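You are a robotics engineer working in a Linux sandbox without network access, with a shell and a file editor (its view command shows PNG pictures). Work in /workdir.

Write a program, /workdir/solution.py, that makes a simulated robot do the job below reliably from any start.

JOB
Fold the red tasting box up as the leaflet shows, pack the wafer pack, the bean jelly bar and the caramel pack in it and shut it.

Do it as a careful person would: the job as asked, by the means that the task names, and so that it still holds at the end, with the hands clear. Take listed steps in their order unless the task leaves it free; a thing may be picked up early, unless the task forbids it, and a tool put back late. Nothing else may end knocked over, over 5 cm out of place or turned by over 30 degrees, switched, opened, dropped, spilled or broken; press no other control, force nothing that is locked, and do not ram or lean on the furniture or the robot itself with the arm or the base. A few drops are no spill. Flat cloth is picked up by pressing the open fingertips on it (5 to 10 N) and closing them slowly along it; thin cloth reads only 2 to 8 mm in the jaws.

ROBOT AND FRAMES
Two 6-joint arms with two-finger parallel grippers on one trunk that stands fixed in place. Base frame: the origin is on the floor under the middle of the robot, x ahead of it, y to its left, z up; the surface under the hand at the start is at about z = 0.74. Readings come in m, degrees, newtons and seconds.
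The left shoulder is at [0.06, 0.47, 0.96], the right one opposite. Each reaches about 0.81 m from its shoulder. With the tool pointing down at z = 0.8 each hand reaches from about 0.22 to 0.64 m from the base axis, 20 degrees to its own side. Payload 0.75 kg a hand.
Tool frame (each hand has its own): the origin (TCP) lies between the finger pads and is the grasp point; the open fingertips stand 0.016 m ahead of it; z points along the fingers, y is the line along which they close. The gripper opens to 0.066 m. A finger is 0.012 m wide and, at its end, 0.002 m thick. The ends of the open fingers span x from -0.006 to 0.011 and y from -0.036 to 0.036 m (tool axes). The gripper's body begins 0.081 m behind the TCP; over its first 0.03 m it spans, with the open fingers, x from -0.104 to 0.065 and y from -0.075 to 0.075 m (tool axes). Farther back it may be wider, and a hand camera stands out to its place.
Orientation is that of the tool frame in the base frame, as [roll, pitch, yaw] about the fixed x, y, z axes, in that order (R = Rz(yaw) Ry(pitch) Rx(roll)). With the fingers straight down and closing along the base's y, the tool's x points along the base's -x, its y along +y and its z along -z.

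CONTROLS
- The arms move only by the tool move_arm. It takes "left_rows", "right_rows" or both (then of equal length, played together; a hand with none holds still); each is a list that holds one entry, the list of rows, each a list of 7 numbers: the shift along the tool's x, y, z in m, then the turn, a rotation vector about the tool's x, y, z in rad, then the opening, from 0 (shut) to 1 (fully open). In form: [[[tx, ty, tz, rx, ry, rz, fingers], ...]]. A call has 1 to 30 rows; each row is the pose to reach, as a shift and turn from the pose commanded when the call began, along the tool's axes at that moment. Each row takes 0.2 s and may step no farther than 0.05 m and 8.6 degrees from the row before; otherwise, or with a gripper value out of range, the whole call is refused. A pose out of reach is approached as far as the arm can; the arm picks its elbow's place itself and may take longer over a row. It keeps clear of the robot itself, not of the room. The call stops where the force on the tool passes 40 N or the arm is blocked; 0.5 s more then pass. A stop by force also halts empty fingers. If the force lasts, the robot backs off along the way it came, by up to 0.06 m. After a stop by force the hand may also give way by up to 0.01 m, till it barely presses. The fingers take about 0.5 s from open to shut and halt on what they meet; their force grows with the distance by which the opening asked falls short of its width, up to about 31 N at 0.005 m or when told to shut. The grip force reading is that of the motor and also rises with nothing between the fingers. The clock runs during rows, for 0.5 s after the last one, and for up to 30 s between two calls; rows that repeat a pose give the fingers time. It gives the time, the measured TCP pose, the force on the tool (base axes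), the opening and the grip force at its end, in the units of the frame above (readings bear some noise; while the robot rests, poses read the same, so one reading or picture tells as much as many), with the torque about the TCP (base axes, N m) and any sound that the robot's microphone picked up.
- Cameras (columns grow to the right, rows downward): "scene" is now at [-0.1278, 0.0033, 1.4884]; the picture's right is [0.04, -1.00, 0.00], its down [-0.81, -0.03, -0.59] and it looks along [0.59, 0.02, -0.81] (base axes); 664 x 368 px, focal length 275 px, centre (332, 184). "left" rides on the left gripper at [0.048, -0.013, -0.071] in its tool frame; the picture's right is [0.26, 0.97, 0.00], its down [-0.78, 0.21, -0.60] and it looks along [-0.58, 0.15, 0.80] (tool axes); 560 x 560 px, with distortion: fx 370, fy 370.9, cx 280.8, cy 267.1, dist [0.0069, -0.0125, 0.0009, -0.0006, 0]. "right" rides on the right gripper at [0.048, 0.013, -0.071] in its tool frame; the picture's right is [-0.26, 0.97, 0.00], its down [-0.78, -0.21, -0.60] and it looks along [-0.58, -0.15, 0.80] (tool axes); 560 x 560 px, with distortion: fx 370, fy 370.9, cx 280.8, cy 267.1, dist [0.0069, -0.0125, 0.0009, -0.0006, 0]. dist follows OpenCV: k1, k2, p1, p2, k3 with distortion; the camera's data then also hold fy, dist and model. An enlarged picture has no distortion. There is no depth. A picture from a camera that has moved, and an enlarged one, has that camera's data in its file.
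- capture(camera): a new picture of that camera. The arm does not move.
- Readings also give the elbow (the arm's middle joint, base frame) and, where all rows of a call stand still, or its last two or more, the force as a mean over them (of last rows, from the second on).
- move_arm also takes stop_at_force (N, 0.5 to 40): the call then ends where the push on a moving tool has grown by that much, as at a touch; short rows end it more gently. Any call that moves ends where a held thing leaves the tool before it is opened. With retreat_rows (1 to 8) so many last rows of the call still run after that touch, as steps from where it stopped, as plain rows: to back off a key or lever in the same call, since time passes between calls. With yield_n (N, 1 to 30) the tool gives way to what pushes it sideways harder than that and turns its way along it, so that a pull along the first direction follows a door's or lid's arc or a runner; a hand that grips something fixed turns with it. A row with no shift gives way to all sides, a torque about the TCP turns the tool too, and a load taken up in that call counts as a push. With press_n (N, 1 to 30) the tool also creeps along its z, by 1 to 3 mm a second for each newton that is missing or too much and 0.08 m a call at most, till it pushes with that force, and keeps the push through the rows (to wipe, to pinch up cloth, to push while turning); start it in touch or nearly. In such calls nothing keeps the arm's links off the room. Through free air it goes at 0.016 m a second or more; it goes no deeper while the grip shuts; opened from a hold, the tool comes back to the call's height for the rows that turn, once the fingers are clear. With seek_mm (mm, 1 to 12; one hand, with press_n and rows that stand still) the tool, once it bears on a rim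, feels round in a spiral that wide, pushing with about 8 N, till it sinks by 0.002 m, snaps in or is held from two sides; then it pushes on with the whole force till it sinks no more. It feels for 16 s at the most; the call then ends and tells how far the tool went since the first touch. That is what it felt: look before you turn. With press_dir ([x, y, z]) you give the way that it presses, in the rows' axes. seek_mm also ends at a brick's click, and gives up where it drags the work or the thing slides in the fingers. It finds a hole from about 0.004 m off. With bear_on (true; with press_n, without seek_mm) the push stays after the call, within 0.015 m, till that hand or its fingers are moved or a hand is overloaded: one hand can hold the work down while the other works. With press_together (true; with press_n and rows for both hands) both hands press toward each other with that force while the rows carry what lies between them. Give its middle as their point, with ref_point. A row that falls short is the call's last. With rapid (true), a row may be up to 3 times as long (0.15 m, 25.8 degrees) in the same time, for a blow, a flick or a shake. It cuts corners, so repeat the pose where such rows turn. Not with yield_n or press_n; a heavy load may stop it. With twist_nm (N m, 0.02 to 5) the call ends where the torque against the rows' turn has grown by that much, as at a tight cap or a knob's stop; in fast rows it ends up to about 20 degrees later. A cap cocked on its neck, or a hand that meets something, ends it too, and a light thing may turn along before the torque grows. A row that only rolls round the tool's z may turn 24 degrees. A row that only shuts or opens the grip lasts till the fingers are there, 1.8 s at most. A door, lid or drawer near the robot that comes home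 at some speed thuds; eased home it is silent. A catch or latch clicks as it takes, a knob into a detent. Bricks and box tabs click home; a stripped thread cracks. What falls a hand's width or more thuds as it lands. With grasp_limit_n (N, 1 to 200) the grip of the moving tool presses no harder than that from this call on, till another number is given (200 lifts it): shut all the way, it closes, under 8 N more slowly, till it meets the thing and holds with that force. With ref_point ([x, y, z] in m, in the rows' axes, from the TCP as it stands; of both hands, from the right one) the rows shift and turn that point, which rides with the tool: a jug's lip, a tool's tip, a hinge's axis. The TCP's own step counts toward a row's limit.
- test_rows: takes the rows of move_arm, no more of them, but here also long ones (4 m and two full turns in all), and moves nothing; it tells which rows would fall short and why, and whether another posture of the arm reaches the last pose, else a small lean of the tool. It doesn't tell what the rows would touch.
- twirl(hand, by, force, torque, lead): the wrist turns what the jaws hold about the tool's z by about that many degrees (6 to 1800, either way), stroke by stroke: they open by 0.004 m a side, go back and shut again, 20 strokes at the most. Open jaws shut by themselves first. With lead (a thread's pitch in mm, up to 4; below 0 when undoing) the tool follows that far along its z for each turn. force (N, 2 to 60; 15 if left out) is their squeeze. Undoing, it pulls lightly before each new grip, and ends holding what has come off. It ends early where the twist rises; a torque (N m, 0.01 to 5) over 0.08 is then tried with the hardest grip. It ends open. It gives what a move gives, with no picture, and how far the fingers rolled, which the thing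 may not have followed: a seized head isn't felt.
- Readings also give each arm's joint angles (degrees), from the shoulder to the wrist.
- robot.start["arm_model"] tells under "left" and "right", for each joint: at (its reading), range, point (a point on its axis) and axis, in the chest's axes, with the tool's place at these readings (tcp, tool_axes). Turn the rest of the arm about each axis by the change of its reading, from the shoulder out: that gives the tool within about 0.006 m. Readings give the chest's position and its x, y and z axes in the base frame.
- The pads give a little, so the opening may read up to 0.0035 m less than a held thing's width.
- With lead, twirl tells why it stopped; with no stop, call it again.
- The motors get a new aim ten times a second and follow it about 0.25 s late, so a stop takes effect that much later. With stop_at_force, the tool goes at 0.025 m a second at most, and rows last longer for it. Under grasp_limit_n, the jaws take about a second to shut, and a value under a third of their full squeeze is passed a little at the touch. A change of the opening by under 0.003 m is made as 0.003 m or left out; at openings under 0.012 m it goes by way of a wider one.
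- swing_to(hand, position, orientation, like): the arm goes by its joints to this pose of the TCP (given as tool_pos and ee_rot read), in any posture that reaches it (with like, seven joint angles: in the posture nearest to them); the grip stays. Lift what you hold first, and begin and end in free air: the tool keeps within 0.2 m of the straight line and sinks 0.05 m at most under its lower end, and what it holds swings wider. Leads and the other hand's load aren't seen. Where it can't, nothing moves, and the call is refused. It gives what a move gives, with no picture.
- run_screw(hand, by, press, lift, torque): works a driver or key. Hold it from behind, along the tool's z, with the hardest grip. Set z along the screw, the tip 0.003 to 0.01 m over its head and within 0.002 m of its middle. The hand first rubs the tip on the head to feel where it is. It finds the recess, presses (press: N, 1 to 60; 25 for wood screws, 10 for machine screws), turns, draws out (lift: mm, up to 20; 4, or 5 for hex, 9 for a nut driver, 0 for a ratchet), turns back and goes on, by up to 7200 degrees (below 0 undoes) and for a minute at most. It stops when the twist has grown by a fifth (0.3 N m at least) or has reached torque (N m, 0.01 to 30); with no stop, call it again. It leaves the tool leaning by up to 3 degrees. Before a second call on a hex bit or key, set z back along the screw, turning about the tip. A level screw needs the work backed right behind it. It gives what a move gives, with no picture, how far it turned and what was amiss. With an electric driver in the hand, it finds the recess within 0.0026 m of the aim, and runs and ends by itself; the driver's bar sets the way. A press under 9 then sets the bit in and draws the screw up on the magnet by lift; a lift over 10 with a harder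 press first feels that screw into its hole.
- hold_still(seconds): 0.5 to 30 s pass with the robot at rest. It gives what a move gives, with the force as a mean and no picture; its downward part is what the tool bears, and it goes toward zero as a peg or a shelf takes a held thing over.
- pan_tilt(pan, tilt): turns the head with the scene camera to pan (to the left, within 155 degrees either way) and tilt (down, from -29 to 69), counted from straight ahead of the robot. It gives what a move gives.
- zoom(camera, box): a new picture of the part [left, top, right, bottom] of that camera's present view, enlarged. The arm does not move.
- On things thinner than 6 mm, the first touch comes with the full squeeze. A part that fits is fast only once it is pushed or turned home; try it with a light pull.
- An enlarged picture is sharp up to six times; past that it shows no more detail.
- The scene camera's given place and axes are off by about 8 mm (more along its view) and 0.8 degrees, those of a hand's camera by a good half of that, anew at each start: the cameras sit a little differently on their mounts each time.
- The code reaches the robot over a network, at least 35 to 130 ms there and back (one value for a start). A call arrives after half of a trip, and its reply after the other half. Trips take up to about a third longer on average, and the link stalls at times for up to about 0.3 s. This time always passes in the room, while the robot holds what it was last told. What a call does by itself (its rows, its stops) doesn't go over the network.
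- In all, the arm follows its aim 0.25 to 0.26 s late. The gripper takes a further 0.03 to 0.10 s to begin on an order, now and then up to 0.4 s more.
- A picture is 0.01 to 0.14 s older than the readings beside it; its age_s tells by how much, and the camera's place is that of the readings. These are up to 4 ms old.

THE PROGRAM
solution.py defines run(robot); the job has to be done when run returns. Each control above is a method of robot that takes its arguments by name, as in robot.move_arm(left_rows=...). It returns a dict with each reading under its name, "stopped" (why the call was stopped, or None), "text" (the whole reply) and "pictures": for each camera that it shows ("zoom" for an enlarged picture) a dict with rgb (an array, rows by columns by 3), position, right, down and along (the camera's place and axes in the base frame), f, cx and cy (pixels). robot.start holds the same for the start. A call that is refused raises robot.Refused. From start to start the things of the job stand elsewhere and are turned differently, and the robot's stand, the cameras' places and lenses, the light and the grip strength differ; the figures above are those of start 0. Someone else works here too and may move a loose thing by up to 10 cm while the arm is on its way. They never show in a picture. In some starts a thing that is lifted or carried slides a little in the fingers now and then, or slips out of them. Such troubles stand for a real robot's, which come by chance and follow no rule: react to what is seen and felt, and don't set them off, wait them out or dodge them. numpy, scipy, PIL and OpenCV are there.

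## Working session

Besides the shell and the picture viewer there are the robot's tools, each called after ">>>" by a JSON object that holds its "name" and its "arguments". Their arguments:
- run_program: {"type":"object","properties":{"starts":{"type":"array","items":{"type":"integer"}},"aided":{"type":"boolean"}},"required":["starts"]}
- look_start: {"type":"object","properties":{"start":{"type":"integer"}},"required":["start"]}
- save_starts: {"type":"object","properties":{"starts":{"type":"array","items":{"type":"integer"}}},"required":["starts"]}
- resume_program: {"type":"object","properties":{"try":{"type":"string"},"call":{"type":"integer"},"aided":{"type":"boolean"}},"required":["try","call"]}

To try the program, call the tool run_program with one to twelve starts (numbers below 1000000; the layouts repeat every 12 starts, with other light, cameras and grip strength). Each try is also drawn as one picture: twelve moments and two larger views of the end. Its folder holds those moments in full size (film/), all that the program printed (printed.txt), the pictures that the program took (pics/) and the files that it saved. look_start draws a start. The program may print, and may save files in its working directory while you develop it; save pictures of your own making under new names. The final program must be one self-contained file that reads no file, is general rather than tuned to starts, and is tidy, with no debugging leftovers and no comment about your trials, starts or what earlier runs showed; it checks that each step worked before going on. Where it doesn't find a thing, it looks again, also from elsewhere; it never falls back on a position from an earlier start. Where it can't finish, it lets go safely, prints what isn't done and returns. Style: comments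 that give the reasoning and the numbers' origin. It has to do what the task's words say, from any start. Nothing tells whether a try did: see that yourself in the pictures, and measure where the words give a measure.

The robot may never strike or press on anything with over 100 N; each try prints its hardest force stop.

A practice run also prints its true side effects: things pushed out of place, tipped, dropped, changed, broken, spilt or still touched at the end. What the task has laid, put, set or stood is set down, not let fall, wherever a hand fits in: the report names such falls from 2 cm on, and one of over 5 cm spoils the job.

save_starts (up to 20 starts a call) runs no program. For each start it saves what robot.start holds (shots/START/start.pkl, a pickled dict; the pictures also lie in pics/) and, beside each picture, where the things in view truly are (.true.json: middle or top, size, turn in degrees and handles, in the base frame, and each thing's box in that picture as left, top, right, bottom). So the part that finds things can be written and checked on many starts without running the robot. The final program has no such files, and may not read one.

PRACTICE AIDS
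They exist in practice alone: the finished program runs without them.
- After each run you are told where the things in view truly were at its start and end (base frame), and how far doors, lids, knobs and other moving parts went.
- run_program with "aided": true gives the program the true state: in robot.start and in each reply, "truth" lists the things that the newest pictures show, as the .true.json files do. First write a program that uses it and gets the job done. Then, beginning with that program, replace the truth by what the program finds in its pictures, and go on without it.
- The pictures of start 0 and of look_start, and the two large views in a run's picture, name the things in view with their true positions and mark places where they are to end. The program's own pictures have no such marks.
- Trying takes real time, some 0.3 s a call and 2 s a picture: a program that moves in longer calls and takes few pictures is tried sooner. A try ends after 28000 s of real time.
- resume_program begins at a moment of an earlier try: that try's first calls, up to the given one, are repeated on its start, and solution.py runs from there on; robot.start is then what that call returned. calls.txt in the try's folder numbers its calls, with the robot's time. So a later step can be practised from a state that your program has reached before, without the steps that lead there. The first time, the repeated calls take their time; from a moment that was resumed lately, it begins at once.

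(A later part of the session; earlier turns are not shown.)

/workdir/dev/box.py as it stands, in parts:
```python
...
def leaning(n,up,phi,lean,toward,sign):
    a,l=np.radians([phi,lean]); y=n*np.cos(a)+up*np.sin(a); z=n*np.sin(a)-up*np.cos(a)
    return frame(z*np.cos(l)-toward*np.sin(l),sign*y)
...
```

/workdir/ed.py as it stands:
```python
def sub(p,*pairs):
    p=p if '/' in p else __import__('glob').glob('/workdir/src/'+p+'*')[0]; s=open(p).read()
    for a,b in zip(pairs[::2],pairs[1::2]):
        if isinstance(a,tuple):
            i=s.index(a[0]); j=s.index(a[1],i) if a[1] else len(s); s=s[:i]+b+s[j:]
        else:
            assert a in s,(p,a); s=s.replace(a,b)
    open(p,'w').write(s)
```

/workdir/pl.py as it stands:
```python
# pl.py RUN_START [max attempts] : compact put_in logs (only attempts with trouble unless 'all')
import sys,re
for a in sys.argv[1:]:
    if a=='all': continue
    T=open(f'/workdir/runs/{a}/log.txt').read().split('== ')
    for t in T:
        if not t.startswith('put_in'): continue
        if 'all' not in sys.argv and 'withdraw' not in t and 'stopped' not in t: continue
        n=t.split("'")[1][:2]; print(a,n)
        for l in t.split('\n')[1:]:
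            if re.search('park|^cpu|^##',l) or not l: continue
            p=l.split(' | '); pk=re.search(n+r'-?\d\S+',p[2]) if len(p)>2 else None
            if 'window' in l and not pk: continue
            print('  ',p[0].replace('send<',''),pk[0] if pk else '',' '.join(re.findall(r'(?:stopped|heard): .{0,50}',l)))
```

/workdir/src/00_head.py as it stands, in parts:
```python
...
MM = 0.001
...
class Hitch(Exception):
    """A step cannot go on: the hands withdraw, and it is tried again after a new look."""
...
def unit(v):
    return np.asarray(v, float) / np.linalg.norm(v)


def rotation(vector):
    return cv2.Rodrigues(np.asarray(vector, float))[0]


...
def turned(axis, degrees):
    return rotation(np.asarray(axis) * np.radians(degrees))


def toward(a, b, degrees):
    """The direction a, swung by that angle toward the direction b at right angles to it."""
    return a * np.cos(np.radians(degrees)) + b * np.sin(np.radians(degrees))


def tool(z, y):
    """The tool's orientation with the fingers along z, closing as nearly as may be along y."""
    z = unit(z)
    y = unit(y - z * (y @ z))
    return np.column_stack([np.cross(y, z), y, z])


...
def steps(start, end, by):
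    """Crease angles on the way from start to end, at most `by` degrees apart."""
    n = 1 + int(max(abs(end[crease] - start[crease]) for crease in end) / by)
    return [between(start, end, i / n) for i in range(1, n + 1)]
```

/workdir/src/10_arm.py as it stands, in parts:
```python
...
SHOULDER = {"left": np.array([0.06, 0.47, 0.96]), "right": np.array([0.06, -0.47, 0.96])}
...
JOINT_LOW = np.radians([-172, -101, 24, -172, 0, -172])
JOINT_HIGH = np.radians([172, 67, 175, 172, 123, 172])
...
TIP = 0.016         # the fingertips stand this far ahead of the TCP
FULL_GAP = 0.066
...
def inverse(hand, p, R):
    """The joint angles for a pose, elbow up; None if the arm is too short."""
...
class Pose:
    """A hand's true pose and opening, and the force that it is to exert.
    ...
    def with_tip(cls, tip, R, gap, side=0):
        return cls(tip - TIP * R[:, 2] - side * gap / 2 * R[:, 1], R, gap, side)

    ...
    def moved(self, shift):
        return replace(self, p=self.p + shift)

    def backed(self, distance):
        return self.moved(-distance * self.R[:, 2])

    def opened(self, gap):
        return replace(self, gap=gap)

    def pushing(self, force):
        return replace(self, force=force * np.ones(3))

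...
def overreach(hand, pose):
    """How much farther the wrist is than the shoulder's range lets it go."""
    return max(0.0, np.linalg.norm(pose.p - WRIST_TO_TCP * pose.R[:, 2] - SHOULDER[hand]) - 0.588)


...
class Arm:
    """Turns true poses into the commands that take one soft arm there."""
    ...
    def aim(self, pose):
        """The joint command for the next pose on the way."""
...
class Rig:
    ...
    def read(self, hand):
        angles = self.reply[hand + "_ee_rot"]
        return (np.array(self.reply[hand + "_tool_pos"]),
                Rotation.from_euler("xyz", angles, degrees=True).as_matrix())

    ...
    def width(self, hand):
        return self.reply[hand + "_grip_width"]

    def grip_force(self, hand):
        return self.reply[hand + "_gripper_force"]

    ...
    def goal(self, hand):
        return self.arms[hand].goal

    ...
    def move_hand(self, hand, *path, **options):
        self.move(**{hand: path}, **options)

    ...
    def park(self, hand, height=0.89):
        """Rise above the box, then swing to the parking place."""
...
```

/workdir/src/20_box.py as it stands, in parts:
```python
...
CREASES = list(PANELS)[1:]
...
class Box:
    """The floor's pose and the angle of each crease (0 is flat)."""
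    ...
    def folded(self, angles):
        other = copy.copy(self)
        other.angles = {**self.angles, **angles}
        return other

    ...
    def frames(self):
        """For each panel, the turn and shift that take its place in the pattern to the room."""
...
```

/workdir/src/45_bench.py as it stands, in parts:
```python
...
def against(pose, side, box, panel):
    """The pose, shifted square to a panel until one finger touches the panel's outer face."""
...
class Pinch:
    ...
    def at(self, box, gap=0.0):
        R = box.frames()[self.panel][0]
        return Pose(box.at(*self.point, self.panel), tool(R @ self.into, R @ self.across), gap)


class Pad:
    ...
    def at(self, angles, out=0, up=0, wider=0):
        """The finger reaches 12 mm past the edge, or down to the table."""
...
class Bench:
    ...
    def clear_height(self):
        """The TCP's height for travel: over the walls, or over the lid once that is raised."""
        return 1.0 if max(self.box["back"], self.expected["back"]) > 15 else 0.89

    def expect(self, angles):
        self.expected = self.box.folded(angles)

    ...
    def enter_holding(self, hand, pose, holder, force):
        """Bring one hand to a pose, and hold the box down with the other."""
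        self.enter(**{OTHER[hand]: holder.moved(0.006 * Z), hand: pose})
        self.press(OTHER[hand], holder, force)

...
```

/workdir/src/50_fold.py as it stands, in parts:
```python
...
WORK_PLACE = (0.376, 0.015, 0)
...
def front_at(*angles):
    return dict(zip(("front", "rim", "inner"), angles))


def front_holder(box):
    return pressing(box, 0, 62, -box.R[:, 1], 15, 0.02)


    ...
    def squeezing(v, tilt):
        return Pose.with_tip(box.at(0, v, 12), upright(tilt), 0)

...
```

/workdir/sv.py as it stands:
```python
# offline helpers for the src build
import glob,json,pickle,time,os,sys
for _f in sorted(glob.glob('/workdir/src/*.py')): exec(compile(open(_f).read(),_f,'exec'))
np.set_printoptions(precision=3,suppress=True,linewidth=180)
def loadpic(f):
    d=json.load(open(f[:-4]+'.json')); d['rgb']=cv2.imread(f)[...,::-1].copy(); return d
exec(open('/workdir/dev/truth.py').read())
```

View /workdir/start0/pics/000_scene.png

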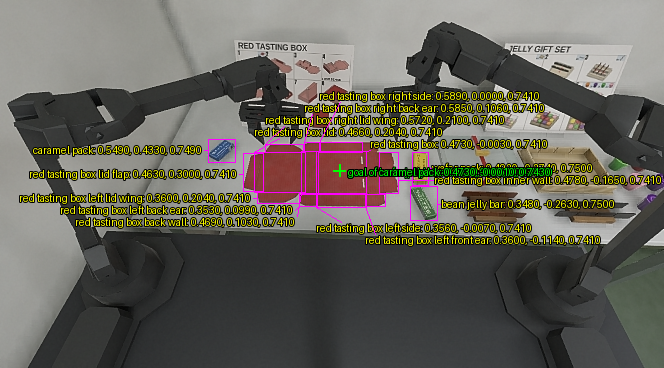

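View /tmp/lay.png

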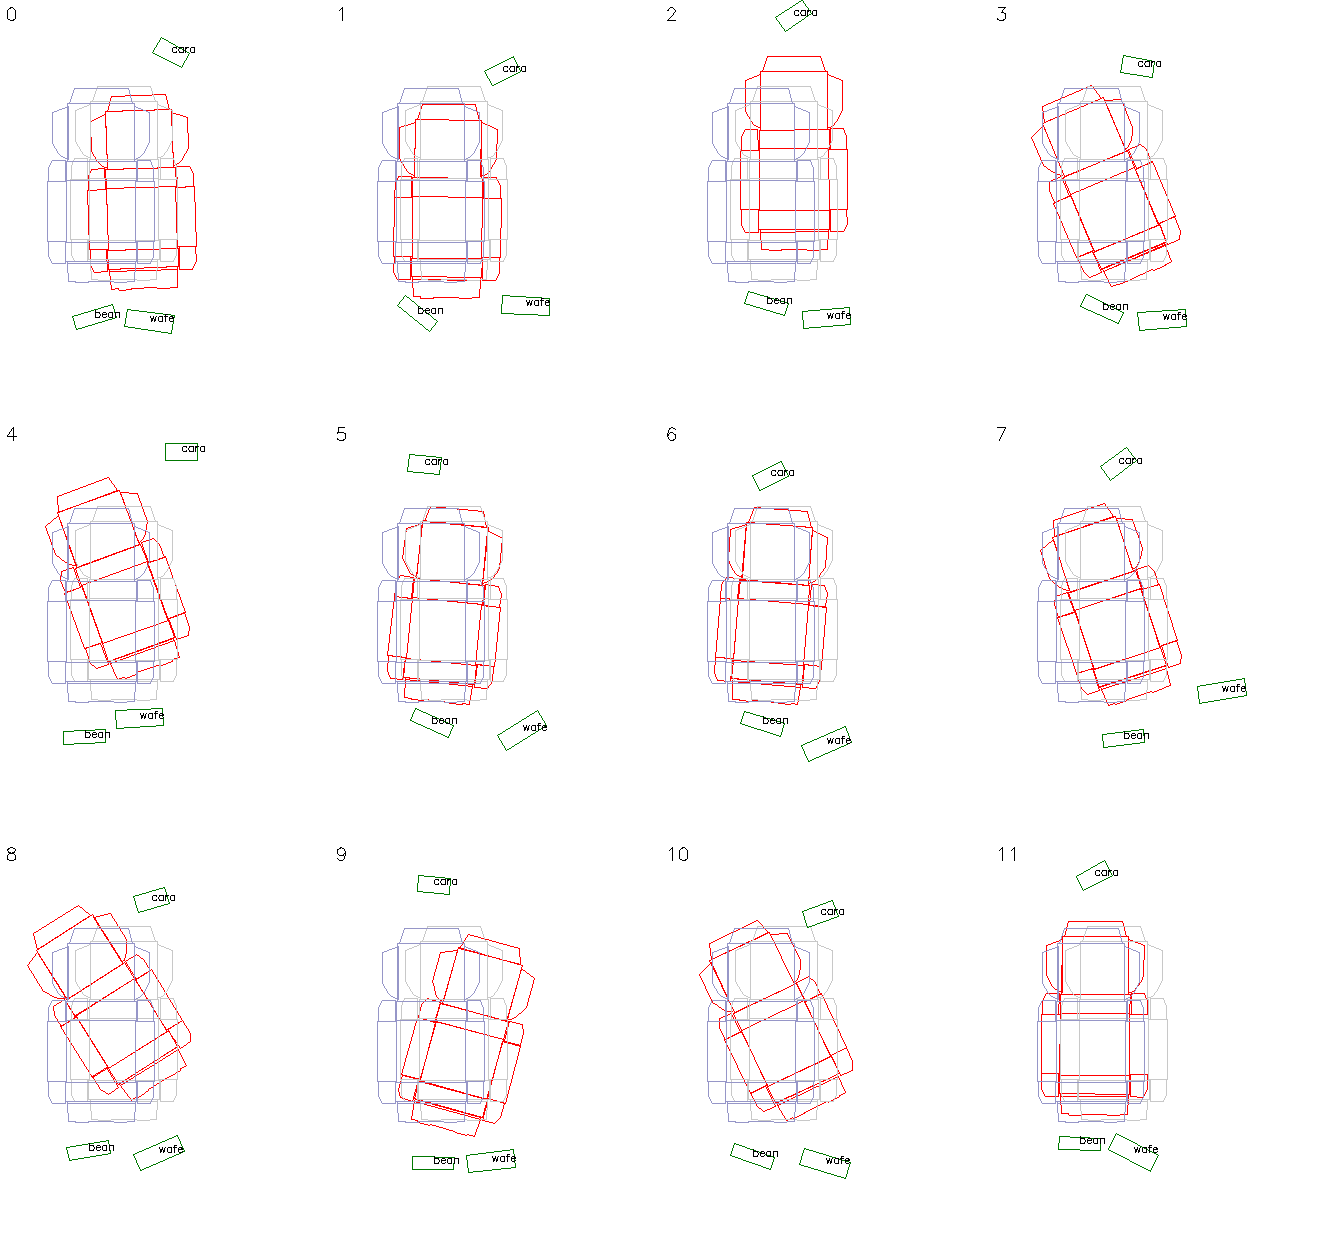

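View /tmp/m.png

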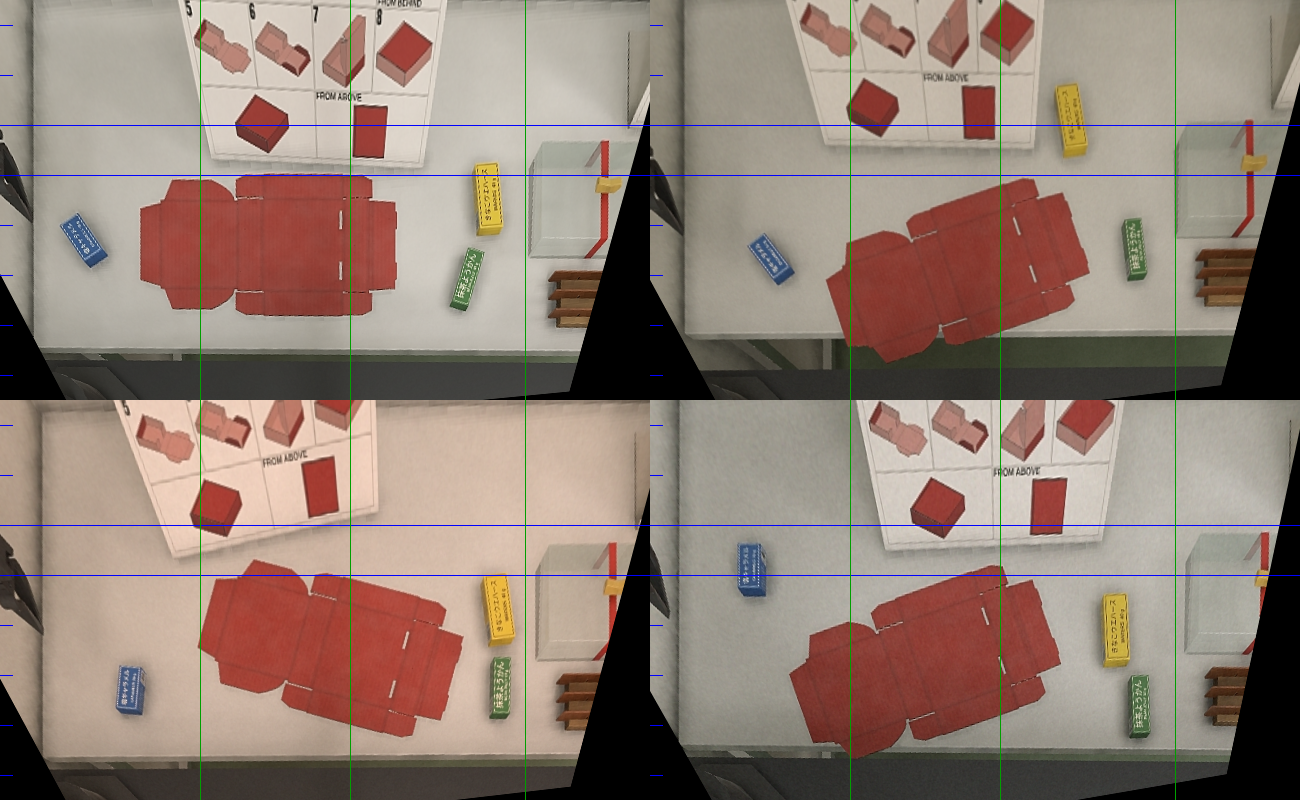

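```bash
cd /workdir && python3 pl.py 063_start223 | cut -c1-170 | head -40; python3 pl.py 063_start207 all | cut -c1-150 | head -70
```

```text
063_start223 wa
   437 swing<put_in R e-2,2,-1 w35.3 g0.1 F13  
   438 put_in R e0,1,0 w65.7 g0.1 F4  
   440 grip R e-1,-2,5 w65.7 g0.1 F8  stopped: stopped in row 1 (right hand): the force on the to
   441 withdraw R e7,4,19 w65.7 g0.0 F17  
063_start223 wa
   446 swing<from_above R e-1,0,-1 w65.7 g0.0 F16  
   447 from_above R e-1,1,-1 w65.7 g0.1 F15  
   448 from_above<inspect  
   449 from_above R e-1,-1,-2 w65.7 g0.0 F20  
   450 from_above<inspect  
   451 from_above R e-1,-2,2 w65.7 g0.1 F21  
   452 from_above<inspect  
   456 swing<put_in R e-1,1,-2 w65.7 g0.1 F16  
   457 put_in R e-2,2,-1 w65.7 g0.0 F5  
   459 grip R e-1,1,5 w65.7 g0.1 F5  stopped: stopped in row 1 (right hand): the force on the to
   460 withdraw R e5,3,19 w65.7 g0.2 F15  
063_start207 wa
   447 swing<put_in R e0,0,0 w35.2 g0.1 F12  
   448 put_in R e-1,0,0 w66.0 g0.0 F3  
   450 grip R e-2,0,-3 w66.0 g0.1 F8  
   451 grip R e-1,0,-5 w45.5 g3.9 F6 wa552,-269,10,4 
   452 put_in R e0,1,0 w45.5 g4.1 F8 wa553,-269,45,4 
   453 put_in R e-3,0,-1 w45.5 g4.1 F17 wa344,17,89,92 
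   455 set_down R e2,0,-6 w45.5 g4.0 F7 wa340,17,13,92 
   456 set_down R e3,2,4 w51.5 g0.1 F13  
063_start207 be
   463 swing<put_in R e-1,-1,0 w51.5 g0.1 F8  
   464 put_in R e-1,0,0 w54.5 g0.0 F4  
   466 grip R e0,0,-2 w54.5 g0.1 F3  
   467 grip R e-1,0,-3 w33.8 g3.9 F5 be394,-243,10,-25 
   468 put_in R e0,2,-2 w33.8 g3.3 F7 be396,-241,41,-25 
   469 put_in R e1,1,1 w33.8 g3.6 F3 be403,21,86,92 
   470 window<has_moved be402,21,85,92 
   471 set_down R e3,-5,-1 w33.8 g4.2 F16 be378,14,14,91 
   472 set_down R e-1,-2,1 w39.8 g0.1 F12 be377,14,13,91 
063_start207 ca
   479 swing<put_in L e0,0,0 w35.0 g0.1 F8  
   480 put_in L e0,1,0 w63.7 g0.0 F4 ca503,340,9,-5 
   481 window<has_moved ca503,339,9,-5 
   482 withdraw L e0,-1,1 w63.7 g0.0 F6 ca512,307,9,-4 
063_start207 ca
   489 swing<put_in L e0,0,-1 w63.7 g0.1 F9  
   490 put_in L e-1,0,-2 w63.7 g0.0 F5  
   492 grip L e-3,0,4 w63.9 g0.4 F18 ca512,307,10,-4 
   493 grip L e0,-7,6 w43.2 g2.7 F12 ca515,309,9,-4 
   494 put_in L e0,-1,2 w29.9 g0.1 F6 ca514,311,9,-4 
   495 withdraw L e0,1,3 w38.4 g0.2 F5  
063_start207 ca
   500 swing<from_above L e-1,1,-1 w38.4 g0.2 F11  
   501 from_above L e-1,1,0 w66.0 g0.1 F11  
   502 from_above<inspect  
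   503 from_above L e-1,0,0 w66.0 g0.0 F16  
   504 from_above<inspect  
   505 from_above L e-1,2,0 w66.0 g0.1 F11  
   506 from_above<inspect  
   510 swing<put_in L e0,0,-1 w66.0 g0.0 F10  
   511 put_in L e-1,0,0 w63.0 g0.1 F4  
   513 grip L e0,-1,0 w63.0 g0.1 F3  
   514 grip L e-1,0,-2 w45.8 g4.6 F4 ca514,311,10,-4 
   515 put_in L e0,1,-2 w45.5 g5.4 F6 ca516,311,40,-4 
   516 put_in L e82,50,6 w45.5 g4.4 F6 ca505,69,91,-89t13 
   517 put_in L e-2,1,-2 w45.5 g5.2 F23 ca421,19,83,-89t11 
   518 window<has_moved ca421,20,83,-89t11 
   519 set_down L e0,-1,1 w45.5 g4.8 F8 ca422,18,16,-89t10 
   520 set_down L e0,-1,2 w49.5 g0.0 F4 ca423,18,12,-89 
```

```bash
cd /workdir && python3 - <<'E'
exec(open('sv.py').read())
L={x[0]:x for x in pickle.load(open('runs/063_start223/log.pkl','rb'))}
for n in (438,440,457,459,*range(474,482)):
    r=L[n][3]; g=L[n][2]['right']
    if 'right_joint angles' in r: print(n,L[n][1],r['t'],np.round(r['right_joint angles']),r['right_contact_force'],np.round(g['p'],3),np.round(g['R'][:,2],2),(r.get('stopped') or '')[:200])
E
grep -n "hardest\|dent\|side effect" -i runs/063_start223/printed.txt | head; cat runs/063_start223/printed.txt | head; grep -A14 '== put_in' runs/063_start223/log.txt | sed -n 34,50p | cut -c1-150
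```

```text
438 move_arm 837.9 [ 29.  67.   0.  43. -19.  26.  34.] [2.0, 1.5, 2.9] [ 0.705 -0.142  0.783] [ 0.68  0.21 -0.7 ] 
440 move_arm 838.9 [ 29.  67.   0.  49. -29.  17.  45.] [-6.1, -4.9, 2.4] [ 0.705 -0.142  0.763] [ 0.68  0.21 -0.7 ] stopped in row 1 (right hand): the force on the tool passed its limit at 40 N (the readings are from after the stop); the commanded pose is now the measured one
457 move_arm 857.2 [ 30.  67.   0.  44. -22.  26.  37.] [1.7, 1.8, 4.0] [ 0.703 -0.14   0.783] [ 0.69  0.2  -0.7 ] 
459 move_arm 858.5 [ 29.  67.   0.  50. -36.  15.  50.] [-4.1, -2.8, 1.0] [ 0.703 -0.14   0.763] [ 0.69  0.2  -0.7 ] stopped in row 1 (right hand): the force on the tool passed its limit at 40 N (the readings are from after the stop); the commanded pose is now the measured one
475 swing_to 875.9 [ 31.  50.   0.  56. -24.  34.  35.] [-12.9, -8.6, 2.4] [ 0.676 -0.153  0.89 ] [ 0.7   0.15 -0.7 ] 
476 move_arm 877.6 [ 30.  67.   0.  45. -30.  26.  41.] [3.6, 2.6, 2.0] [ 0.703 -0.139  0.783] [ 0.7   0.15 -0.7 ] 
478 move_arm 878.8 [ 29.  67.   0.  53. -61.  12.  72.] [-1.8, 1.3, 3.3] [ 0.703 -0.139  0.763] [ 0.7   0.15 -0.7 ] 
479 move_arm 880.7 [ 29.  67.   0.  53. -62.  12.  72.] [-1.3, 0.2, 3.5] [ 0.703 -0.139  0.763] [ 0.7   0.15 -0.7 ] 
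480 move_arm 882.1 [ 30.  68.   0.  41. -26.  30.  37.] [-5.4, -3.6, -2.4] [ 0.703 -0.139  0.793] [ 0.7   0.15 -0.7 ] 
481 move_arm 886.5 [  47.   35.    0.   96.   69.   34. -104.] [7.8, 7.9, -6.2] [0.353 0.    0.836] [-0.03  0.71 -0.71] 
put_in: stopped in row 1 (right hand): the force on the tool passed its limit at 40 N (the readings are from after the stop); the commanded pose is now the measured one; looking again
put_in: stopped in row 1 (right hand): the force on the tool passed its limit at 40 N (the readings are from after the stop); the commanded pose is now the measured one; looking again
The box is folded, packed and shut.
extra: {'put_in': 5}
466 send<from_above R e-1,1,-1 w65.7 g0.1 F15 | 384,8,1.8 
467 from_above<inspect | 384,8,1.8 
468 send<from_above R e-2,1,-2 w65.7 g0.1 F19 | 384,8,1.8 
469 from_above<inspect | 384,8,1.8 
470 send<from_above R e1,1,0 w65.7 g0.0 F22 | 384,8,1.8 
471 from_above<inspect | 384,8,1.8 
472 send<park R e0,1,1 w65.7 g0.1 F17 | 384,8,1.8 
473 swing<park R e0,0,2 w65.7 g0.1 F7 | 383,8,1.7 
474 window<zoom | 383,8,1.7 
475 swing<put_in R e-1,1,-2 w65.7 g0.1 F16 | 384,8,1.8 
476 send<put_in R e-3,1,-2 w65.7 g0.1 F5 | 384,8,1.8 
477 window<has_moved | 384,8,1.8 
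--
== put_in ('bean jelly bar',)
488 window<zoom | 380,6,0.4 
489 window<zoom | 380,6,0.4 
490 window<zoom | 380,6,0.4 
```

```bash
cd /workdir && cat > e1.py <<'E'
from ed import sub
sub('00','''def between(start''','''def leaning(camera, lean, up=Z):
    """Fingers down, with the hand's camera on that side and its wrist leaning toward it."""
    z = toward(-up, -camera, lean)
    return tool(z, np.cross(z, camera))


def between(start''')
sub('10',('    def joints_for(self, pose):','    def aim(self'),'''    def readings(self, tip, R):
        """What the joints read with the fingertips truly there; None if the arm is too short."""
        shoulder, base = SHOULDER[self.hand], rotation(self.errors[9:12])
        q = inverse(self.hand, shoulder + base.T @ (tip - TIP * R[:, 2] - self.errors[6:9] - shoulder), base.T @ R)
        return None if q is None else q - self.errors[:6]

    def joints_for(self, pose):
        """Readings for this pose. Just out of reach, the hand leans back about its fingertips."""
        axis = unit(np.cross(pose.R[:, 2], pose.tip() - SHOULDER[self.hand]))
        for lean in np.arange(0, 30, 0.5):
            q = self.readings(pose.tip(), turned(axis, lean) @ pose.R)
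            if q is not None:
                # At the end of its range the hand's roll may fall a few degrees short.
                q[5] = np.clip(q[5], JOINT_LOW[5], JOINT_HIGH[5])
                if np.all(q >= JOINT_LOW) and np.all(q <= JOINT_HIGH):
                    return q
        raise Hitch(f"the {self.hand} hand cannot reach {np.round(pose.p, 2)}")

    def strain(self, pose):
        """By how many degrees in all a pose lies outside the joints' ranges.

        The wrist has to be bent, too: near straight, two of its joints share an axis, and
        their friction can read as a large force.
        """
        q = self.readings(pose.tip(), pose.R)
        if q is None:
            return 20 + overreach(self.hand, pose) / MM
        return np.degrees(np.abs(q - np.clip(q, JOINT_LOW + [0, 0, 0, 0, BENT_WRIST, 0], JOINT_HIGH)).sum())

''','JOINT_SPARE = np.radians(2.8)\n','JOINT_SPARE = np.radians(2.8)\nBENT_WRIST = np.radians(25)\n')
sub('45','''    z = toward(-Z, camera, lean)
    tip = box.at(u, v, height + 6 * np.sin(np.radians(abs(lean))))
    return Pose.with_tip(tip, tool(z, np.cross(z, camera)), gap)
''','''    return Pose.with_tip(box.at(u, v, height + 6 * np.sin(np.radians(abs(lean)))), leaning(camera, -lean), gap)
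''',('                pose = rig.goal(hand).pushing(0)\n                free','                except Hitch:'),'''                pose = rig.goal(hand).pushing(0)
                # Along the fingers first; where the other arm is in the way, homeward or up.
                direction = (-pose.R[:, 2], unit(SHOULDER[hand] - pose.p), Z)[way_out % 3]
                try:
                    # A wall that springs apart follows the jaws as they open.
                    for wider in (0.008, 0.015, 0.015, 0.015):
                        free = pose.opened(np.clip(rig.width(hand) + wider, 0.02, FULL_GAP))
                        rig.move_hand(hand, pose.opened(max(pose.gap, rig.width(hand))), free)
                        if rig.grip_force(hand) < 1:
                            break
                    rig.move_hand(hand, free.moved(0.04 * direction))
                    rig.park(hand, self.clear_height())
''')
sub('50',('    def rolling(angles):','    def squeezing'),'''    def rolling(angles):
        # The finger at +y touches the inner wall 42 mm from its crease, and the other one
        # backs the front wall. As the inner wall comes down, the hand straightens and closes.
        state, curl, curls = box.folded(angles), angles["rim"] + angles["inner"], (48, 85, 121, 143, 159)
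        tilt = max(-55, np.interp(curl, curls, (-55, -26, -12, -5, 2)) + angles["front"] - 88.5)
        gap = np.interp(curl, curls, (62, 56, 54, 46, 34)) * MM
        pose = Pose.with_tip(state.at(0, -179.5, 0, "inner"), upright(tilt), gap, 1)
        force = np.interp(sum(angles.values()), (60, 90, 200), (1, 3, 4.5))
        return against(pose, 1, state, "inner").pushing(force * state.frames()["inner"][0][:, 2])

''',('    stages = [front_at(88, 26, 22)','    else:\n        first = squeezing'),'''    stages = [{name: max(angle, min(start[name], 60)) for name, angle in front_at(*stage).items()}
              for stage in ((88, 26, 22), (88, 60, 25), (88, 95, 26), (89, 97, 45), (89, 97, 62))]
    bench.expect(front_at(60, 50, 40))
    if box["front"] < 80:
        touch = rolling(start)
        first = touch.moved(-0.01 * unit(touch.force)).pushing(0)
        bench.enter_holding("right", first.backed(0.02), front_holder(box), 14)
        rig.clicks = 0
        rig.move_hand("right", first, *(rolling(angles) for a, b in zip([start, *stages], stages)
                                        for angles in steps(a, b, 9)))
''','''    rig.move_hand("right", *[squeezing(-73, 2).pushing(-4 * V - 3 * Z)] * 3)
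''','''    # The squeeze jolts the box, which must not take the holder's force reading to its limit.
    rig.move_hand("left", front_holder(box).pushing(-8 * Z))
    rig.move_hand("right", *[squeezing(-73, 2).pushing(-4 * V - 3 * Z)] * 3)
    rig.move_hand("left", front_holder(box).pushing(-14 * Z))
''')
E
python3 e1.py && python3 - <<'E'
exec(open('/workdir/sv.py').read())
box=Box(*WORK_PLACE,{**dict.fromkeys(CREASES,0.)}); V=box.R[:,1]
def upright(tilt): return tool(toward(-Z, -V, tilt), V)
def rolling(angles):
        state, curl, curls = box.folded(angles), angles["rim"] + angles["inner"], (48, 85, 121, 143, 159)
        tilt = max(-55, np.interp(curl, curls, (-55, -26, -12, -5, 2)) + angles["front"] - 88.5)
        gap = np.interp(curl, curls, (62, 56, 54, 46, 34)) * MM
        pose = Pose.with_tip(state.at(0, -179.5, 0, "inner"), upright(tilt), gap, 1)
        return against(pose, 1, state, "inner"),tilt,state
arm=Arm('right')
for st in ((38,25,18),(50,13,14),(35,54,7),(49,54,52)):
  start=front_at(*st)
  stages = [{name: max(angle, min(start[name], 60)) for name, angle in front_at(*stage).items()} for stage in ((88, 26, 22), (88, 60, 25), (88, 95, 26), (89, 97, 45), (89, 97, 62))]
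  way=[start]+[a for x,y in zip([start,*stages],stages) for a in steps(x,y,18)]
  for a in way:
    p,t,s=rolling(a); f=lambda q:((q-box.p)@box.R*1000)[1:].round()
    try: d=(against(p,-1,s,'front').p-p.p)@s.frames()['front'][0][:,2]*1000
    except ValueError: d=np.nan
    print([round(v) for v in a.values()],round(t),round(p.gap*1000),'A',f(p.tip(-1)),'B',f(p.tip(1)),'Agap %.1f'%d,np.degrees(arm.joints_for(p)).round())
  print()
E
```

```text
[38, 25, 18] -55 62 A [-169.   27.] B [-133.   77.] Agap nan [ 26.  32. 119.  94.  47. -55.]
[55, 25, 19] -55 62 A [-142.   38.] B [-107.   89.] Agap nan [ 30.  32. 117.  94.  45. -50.]
[71, 26, 21] -55 62 A [-114.   41.] B [-78.  91.] Agap 16.3 [ 34.  33. 113.  95.  43. -47.]
[88, 26, 22] -55 62 A [-87.  35.] B [-51.  86.] Agap 2.6 [ 37.  35. 109.  96.  41. -45.]
[88, 43, 24] -41 59 A [-86.  35.] B [-41.  74.] Agap 1.7 [ 42.  34. 103.  68.  32. -15.]
[88, 60, 25] -26 56 A [-86.  34.] B [-36.  59.] Agap 1.8 [46. 35. 94. 32. 36. 22.]
[88, 78, 26] -20 55 A [-87.  26.] B [-35.  44.] Agap 3.0 [48. 38. 89. 20. 40. 34.]
[88, 95, 26] -12 54 A [-92.  18.] B [-39.  30.] Agap 7.9 [50. 41. 84. 11. 46. 43.]
[88, 96, 36] -9 50 A [-92.  15.] B [-43.  23.] Agap 9.0 [51. 43. 81.  7. 50. 46.]
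[89, 97, 45] -5 46 A [-94.  13.] B [-48.  17.] Agap 10.9 [51. 45. 78.  4. 54. 49.]
[89, 97, 62] 2 34 A [-92.  11.] B [-58.  10.] Agap 9.1 [53. 48. 71. -2. 63. 54.]

[50, 13, 14] -55 62 A [-164.   33.] B [-129.   84.] Agap nan [ 27.  31. 119.  93.  47. -53.]
[63, 17, 17] -55 62 A [-139.   42.] B [-103.   92.] Agap nan [ 31.  31. 116.  94.  45. -49.]
[75, 22, 19] -55 62 A [-112.   42.] B [-76.  93.] Agap 17.1 [ 34.  33. 113.  95.  43. -47.]
[88, 26, 22] -55 62 A [-87.  35.] B [-51.  86.] Agap 2.6 [ 37.  35. 109.  96.  41. -45.]
[88, 43, 24] -41 59 A [-86.  35.] B [-41.  74.] Agap 1.7 [ 42.  34. 103.  68.  32. -15.]
[88, 60, 25] -26 56 A [-86.  34.] B [-36.  59.] Agap 1.8 [46. 35. 94. 32. 36. 22.]
[88, 78, 26] -20 55 A [-87.  26.] B [-35.  44.] Agap 3.0 [48. 38. 89. 20. 40. 34.]
[88, 95, 26] -12 54 A [-92.  18.] B [-39.  30.] Agap 7.9 [50. 41. 84. 11. 46. 43.]
[88, 96, 36] -9 50 A [-92.  15.] B [-43.  23.] Agap 9.0 [51. 43. 81.  7. 50. 46.]
[89, 97, 45] -5 46 A [-94.  13.] B [-48.  17.] Agap 10.9 [51. 45. 78.  4. 54. 49.]
[89, 97, 62] 2 34 A [-92.  11.] B [-58.  10.] Agap 9.1 [53. 48. 71. -2. 63. 54.]

[35, 54, 7] -55 60 A [-155.   28.] B [-120.   77.] Agap nan [ 28.  33. 118.  95.  46. -54.]
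[53, 54, 12] -55 59 A [-125.   35.] B [-91.  83.] Agap nan [ 32.  33. 115.  95.  44. -50.]
[70, 54, 17] -55 58 A [-96.  32.] B [-62.  79.] Agap 1.2 [ 36.  35. 111.  97.  42. -47.]
[88, 54, 22] -34 57 A [-86.  35.] B [-38.  66.] Agap 1.5 [44. 34. 99. 48. 32.  5.]
[88, 60, 25] -26 56 A [-86.  34.] B [-36.  59.] Agap 1.8 [46. 35. 94. 32. 36. 22.]
[88, 78, 26] -20 55 A [-87.  26.] B [-35.  44.] Agap 3.0 [48. 38. 89. 20. 40. 34.]
[88, 95, 26] -12 54 A [-92.  18.] B [-39.  30.] Agap 7.9 [50. 41. 84. 11. 46. 43.]
[88, 96, 36] -9 50 A [-92.  15.] B [-43.  23.] Agap 9.0 [51. 43. 81.  7. 50. 46.]
[89, 97, 45] -5 46 A [-94.  13.] B [-48.  17.] Agap 10.9 [51. 45. 78.  4. 54. 49.]
[89, 97, 62] 2 34 A [-92.  11.] B [-58.  10.] Agap 9.1 [53. 48. 71. -2. 63. 54.]

[49, 54, 52] -55 55 A [-106.   18.] B [-75.  63.] Agap 5.3 [ 35.  37. 112.  99.  43. -52.]
[62, 54, 52] -44 55 A [-100.   21.] B [-61.  60.] Agap 4.8 [ 39.  35. 107.  80.  34. -30.]
[75, 54, 52] -31 55 A [-95.  25.] B [-48.  54.] Agap 4.8 [44. 35. 99. 46. 32.  7.]
[88, 54, 52] -18 55 A [-89.  27.] B [-37.  45.] Agap 4.8 [48. 38. 88. 18. 42. 36.]
[88, 60, 52] -16 54 A [-90.  25.] B [-37.  40.] Agap 5.9 [49. 39. 86. 15. 43. 39.]
[88, 78, 52] -10 51 A [-92.  18.] B [-42.  26.] Agap 8.8 [50. 42. 82.  8. 49. 45.]
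[88, 95, 52] -4 43 A [-94.  12.] B [-51.  15.] Agap 10.5 [52. 45. 77.  3. 55. 50.]
[89, 97, 52] -2 42 A [-93.  12.] B [-52.  14.] Agap 10.2 [52. 46. 75.  1. 57. 51.]
[89, 97, 62] 2 34 A [-92.  11.] B [-58.  10.] Agap 9.1 [53. 48. 71. -2. 63. 54.]
```

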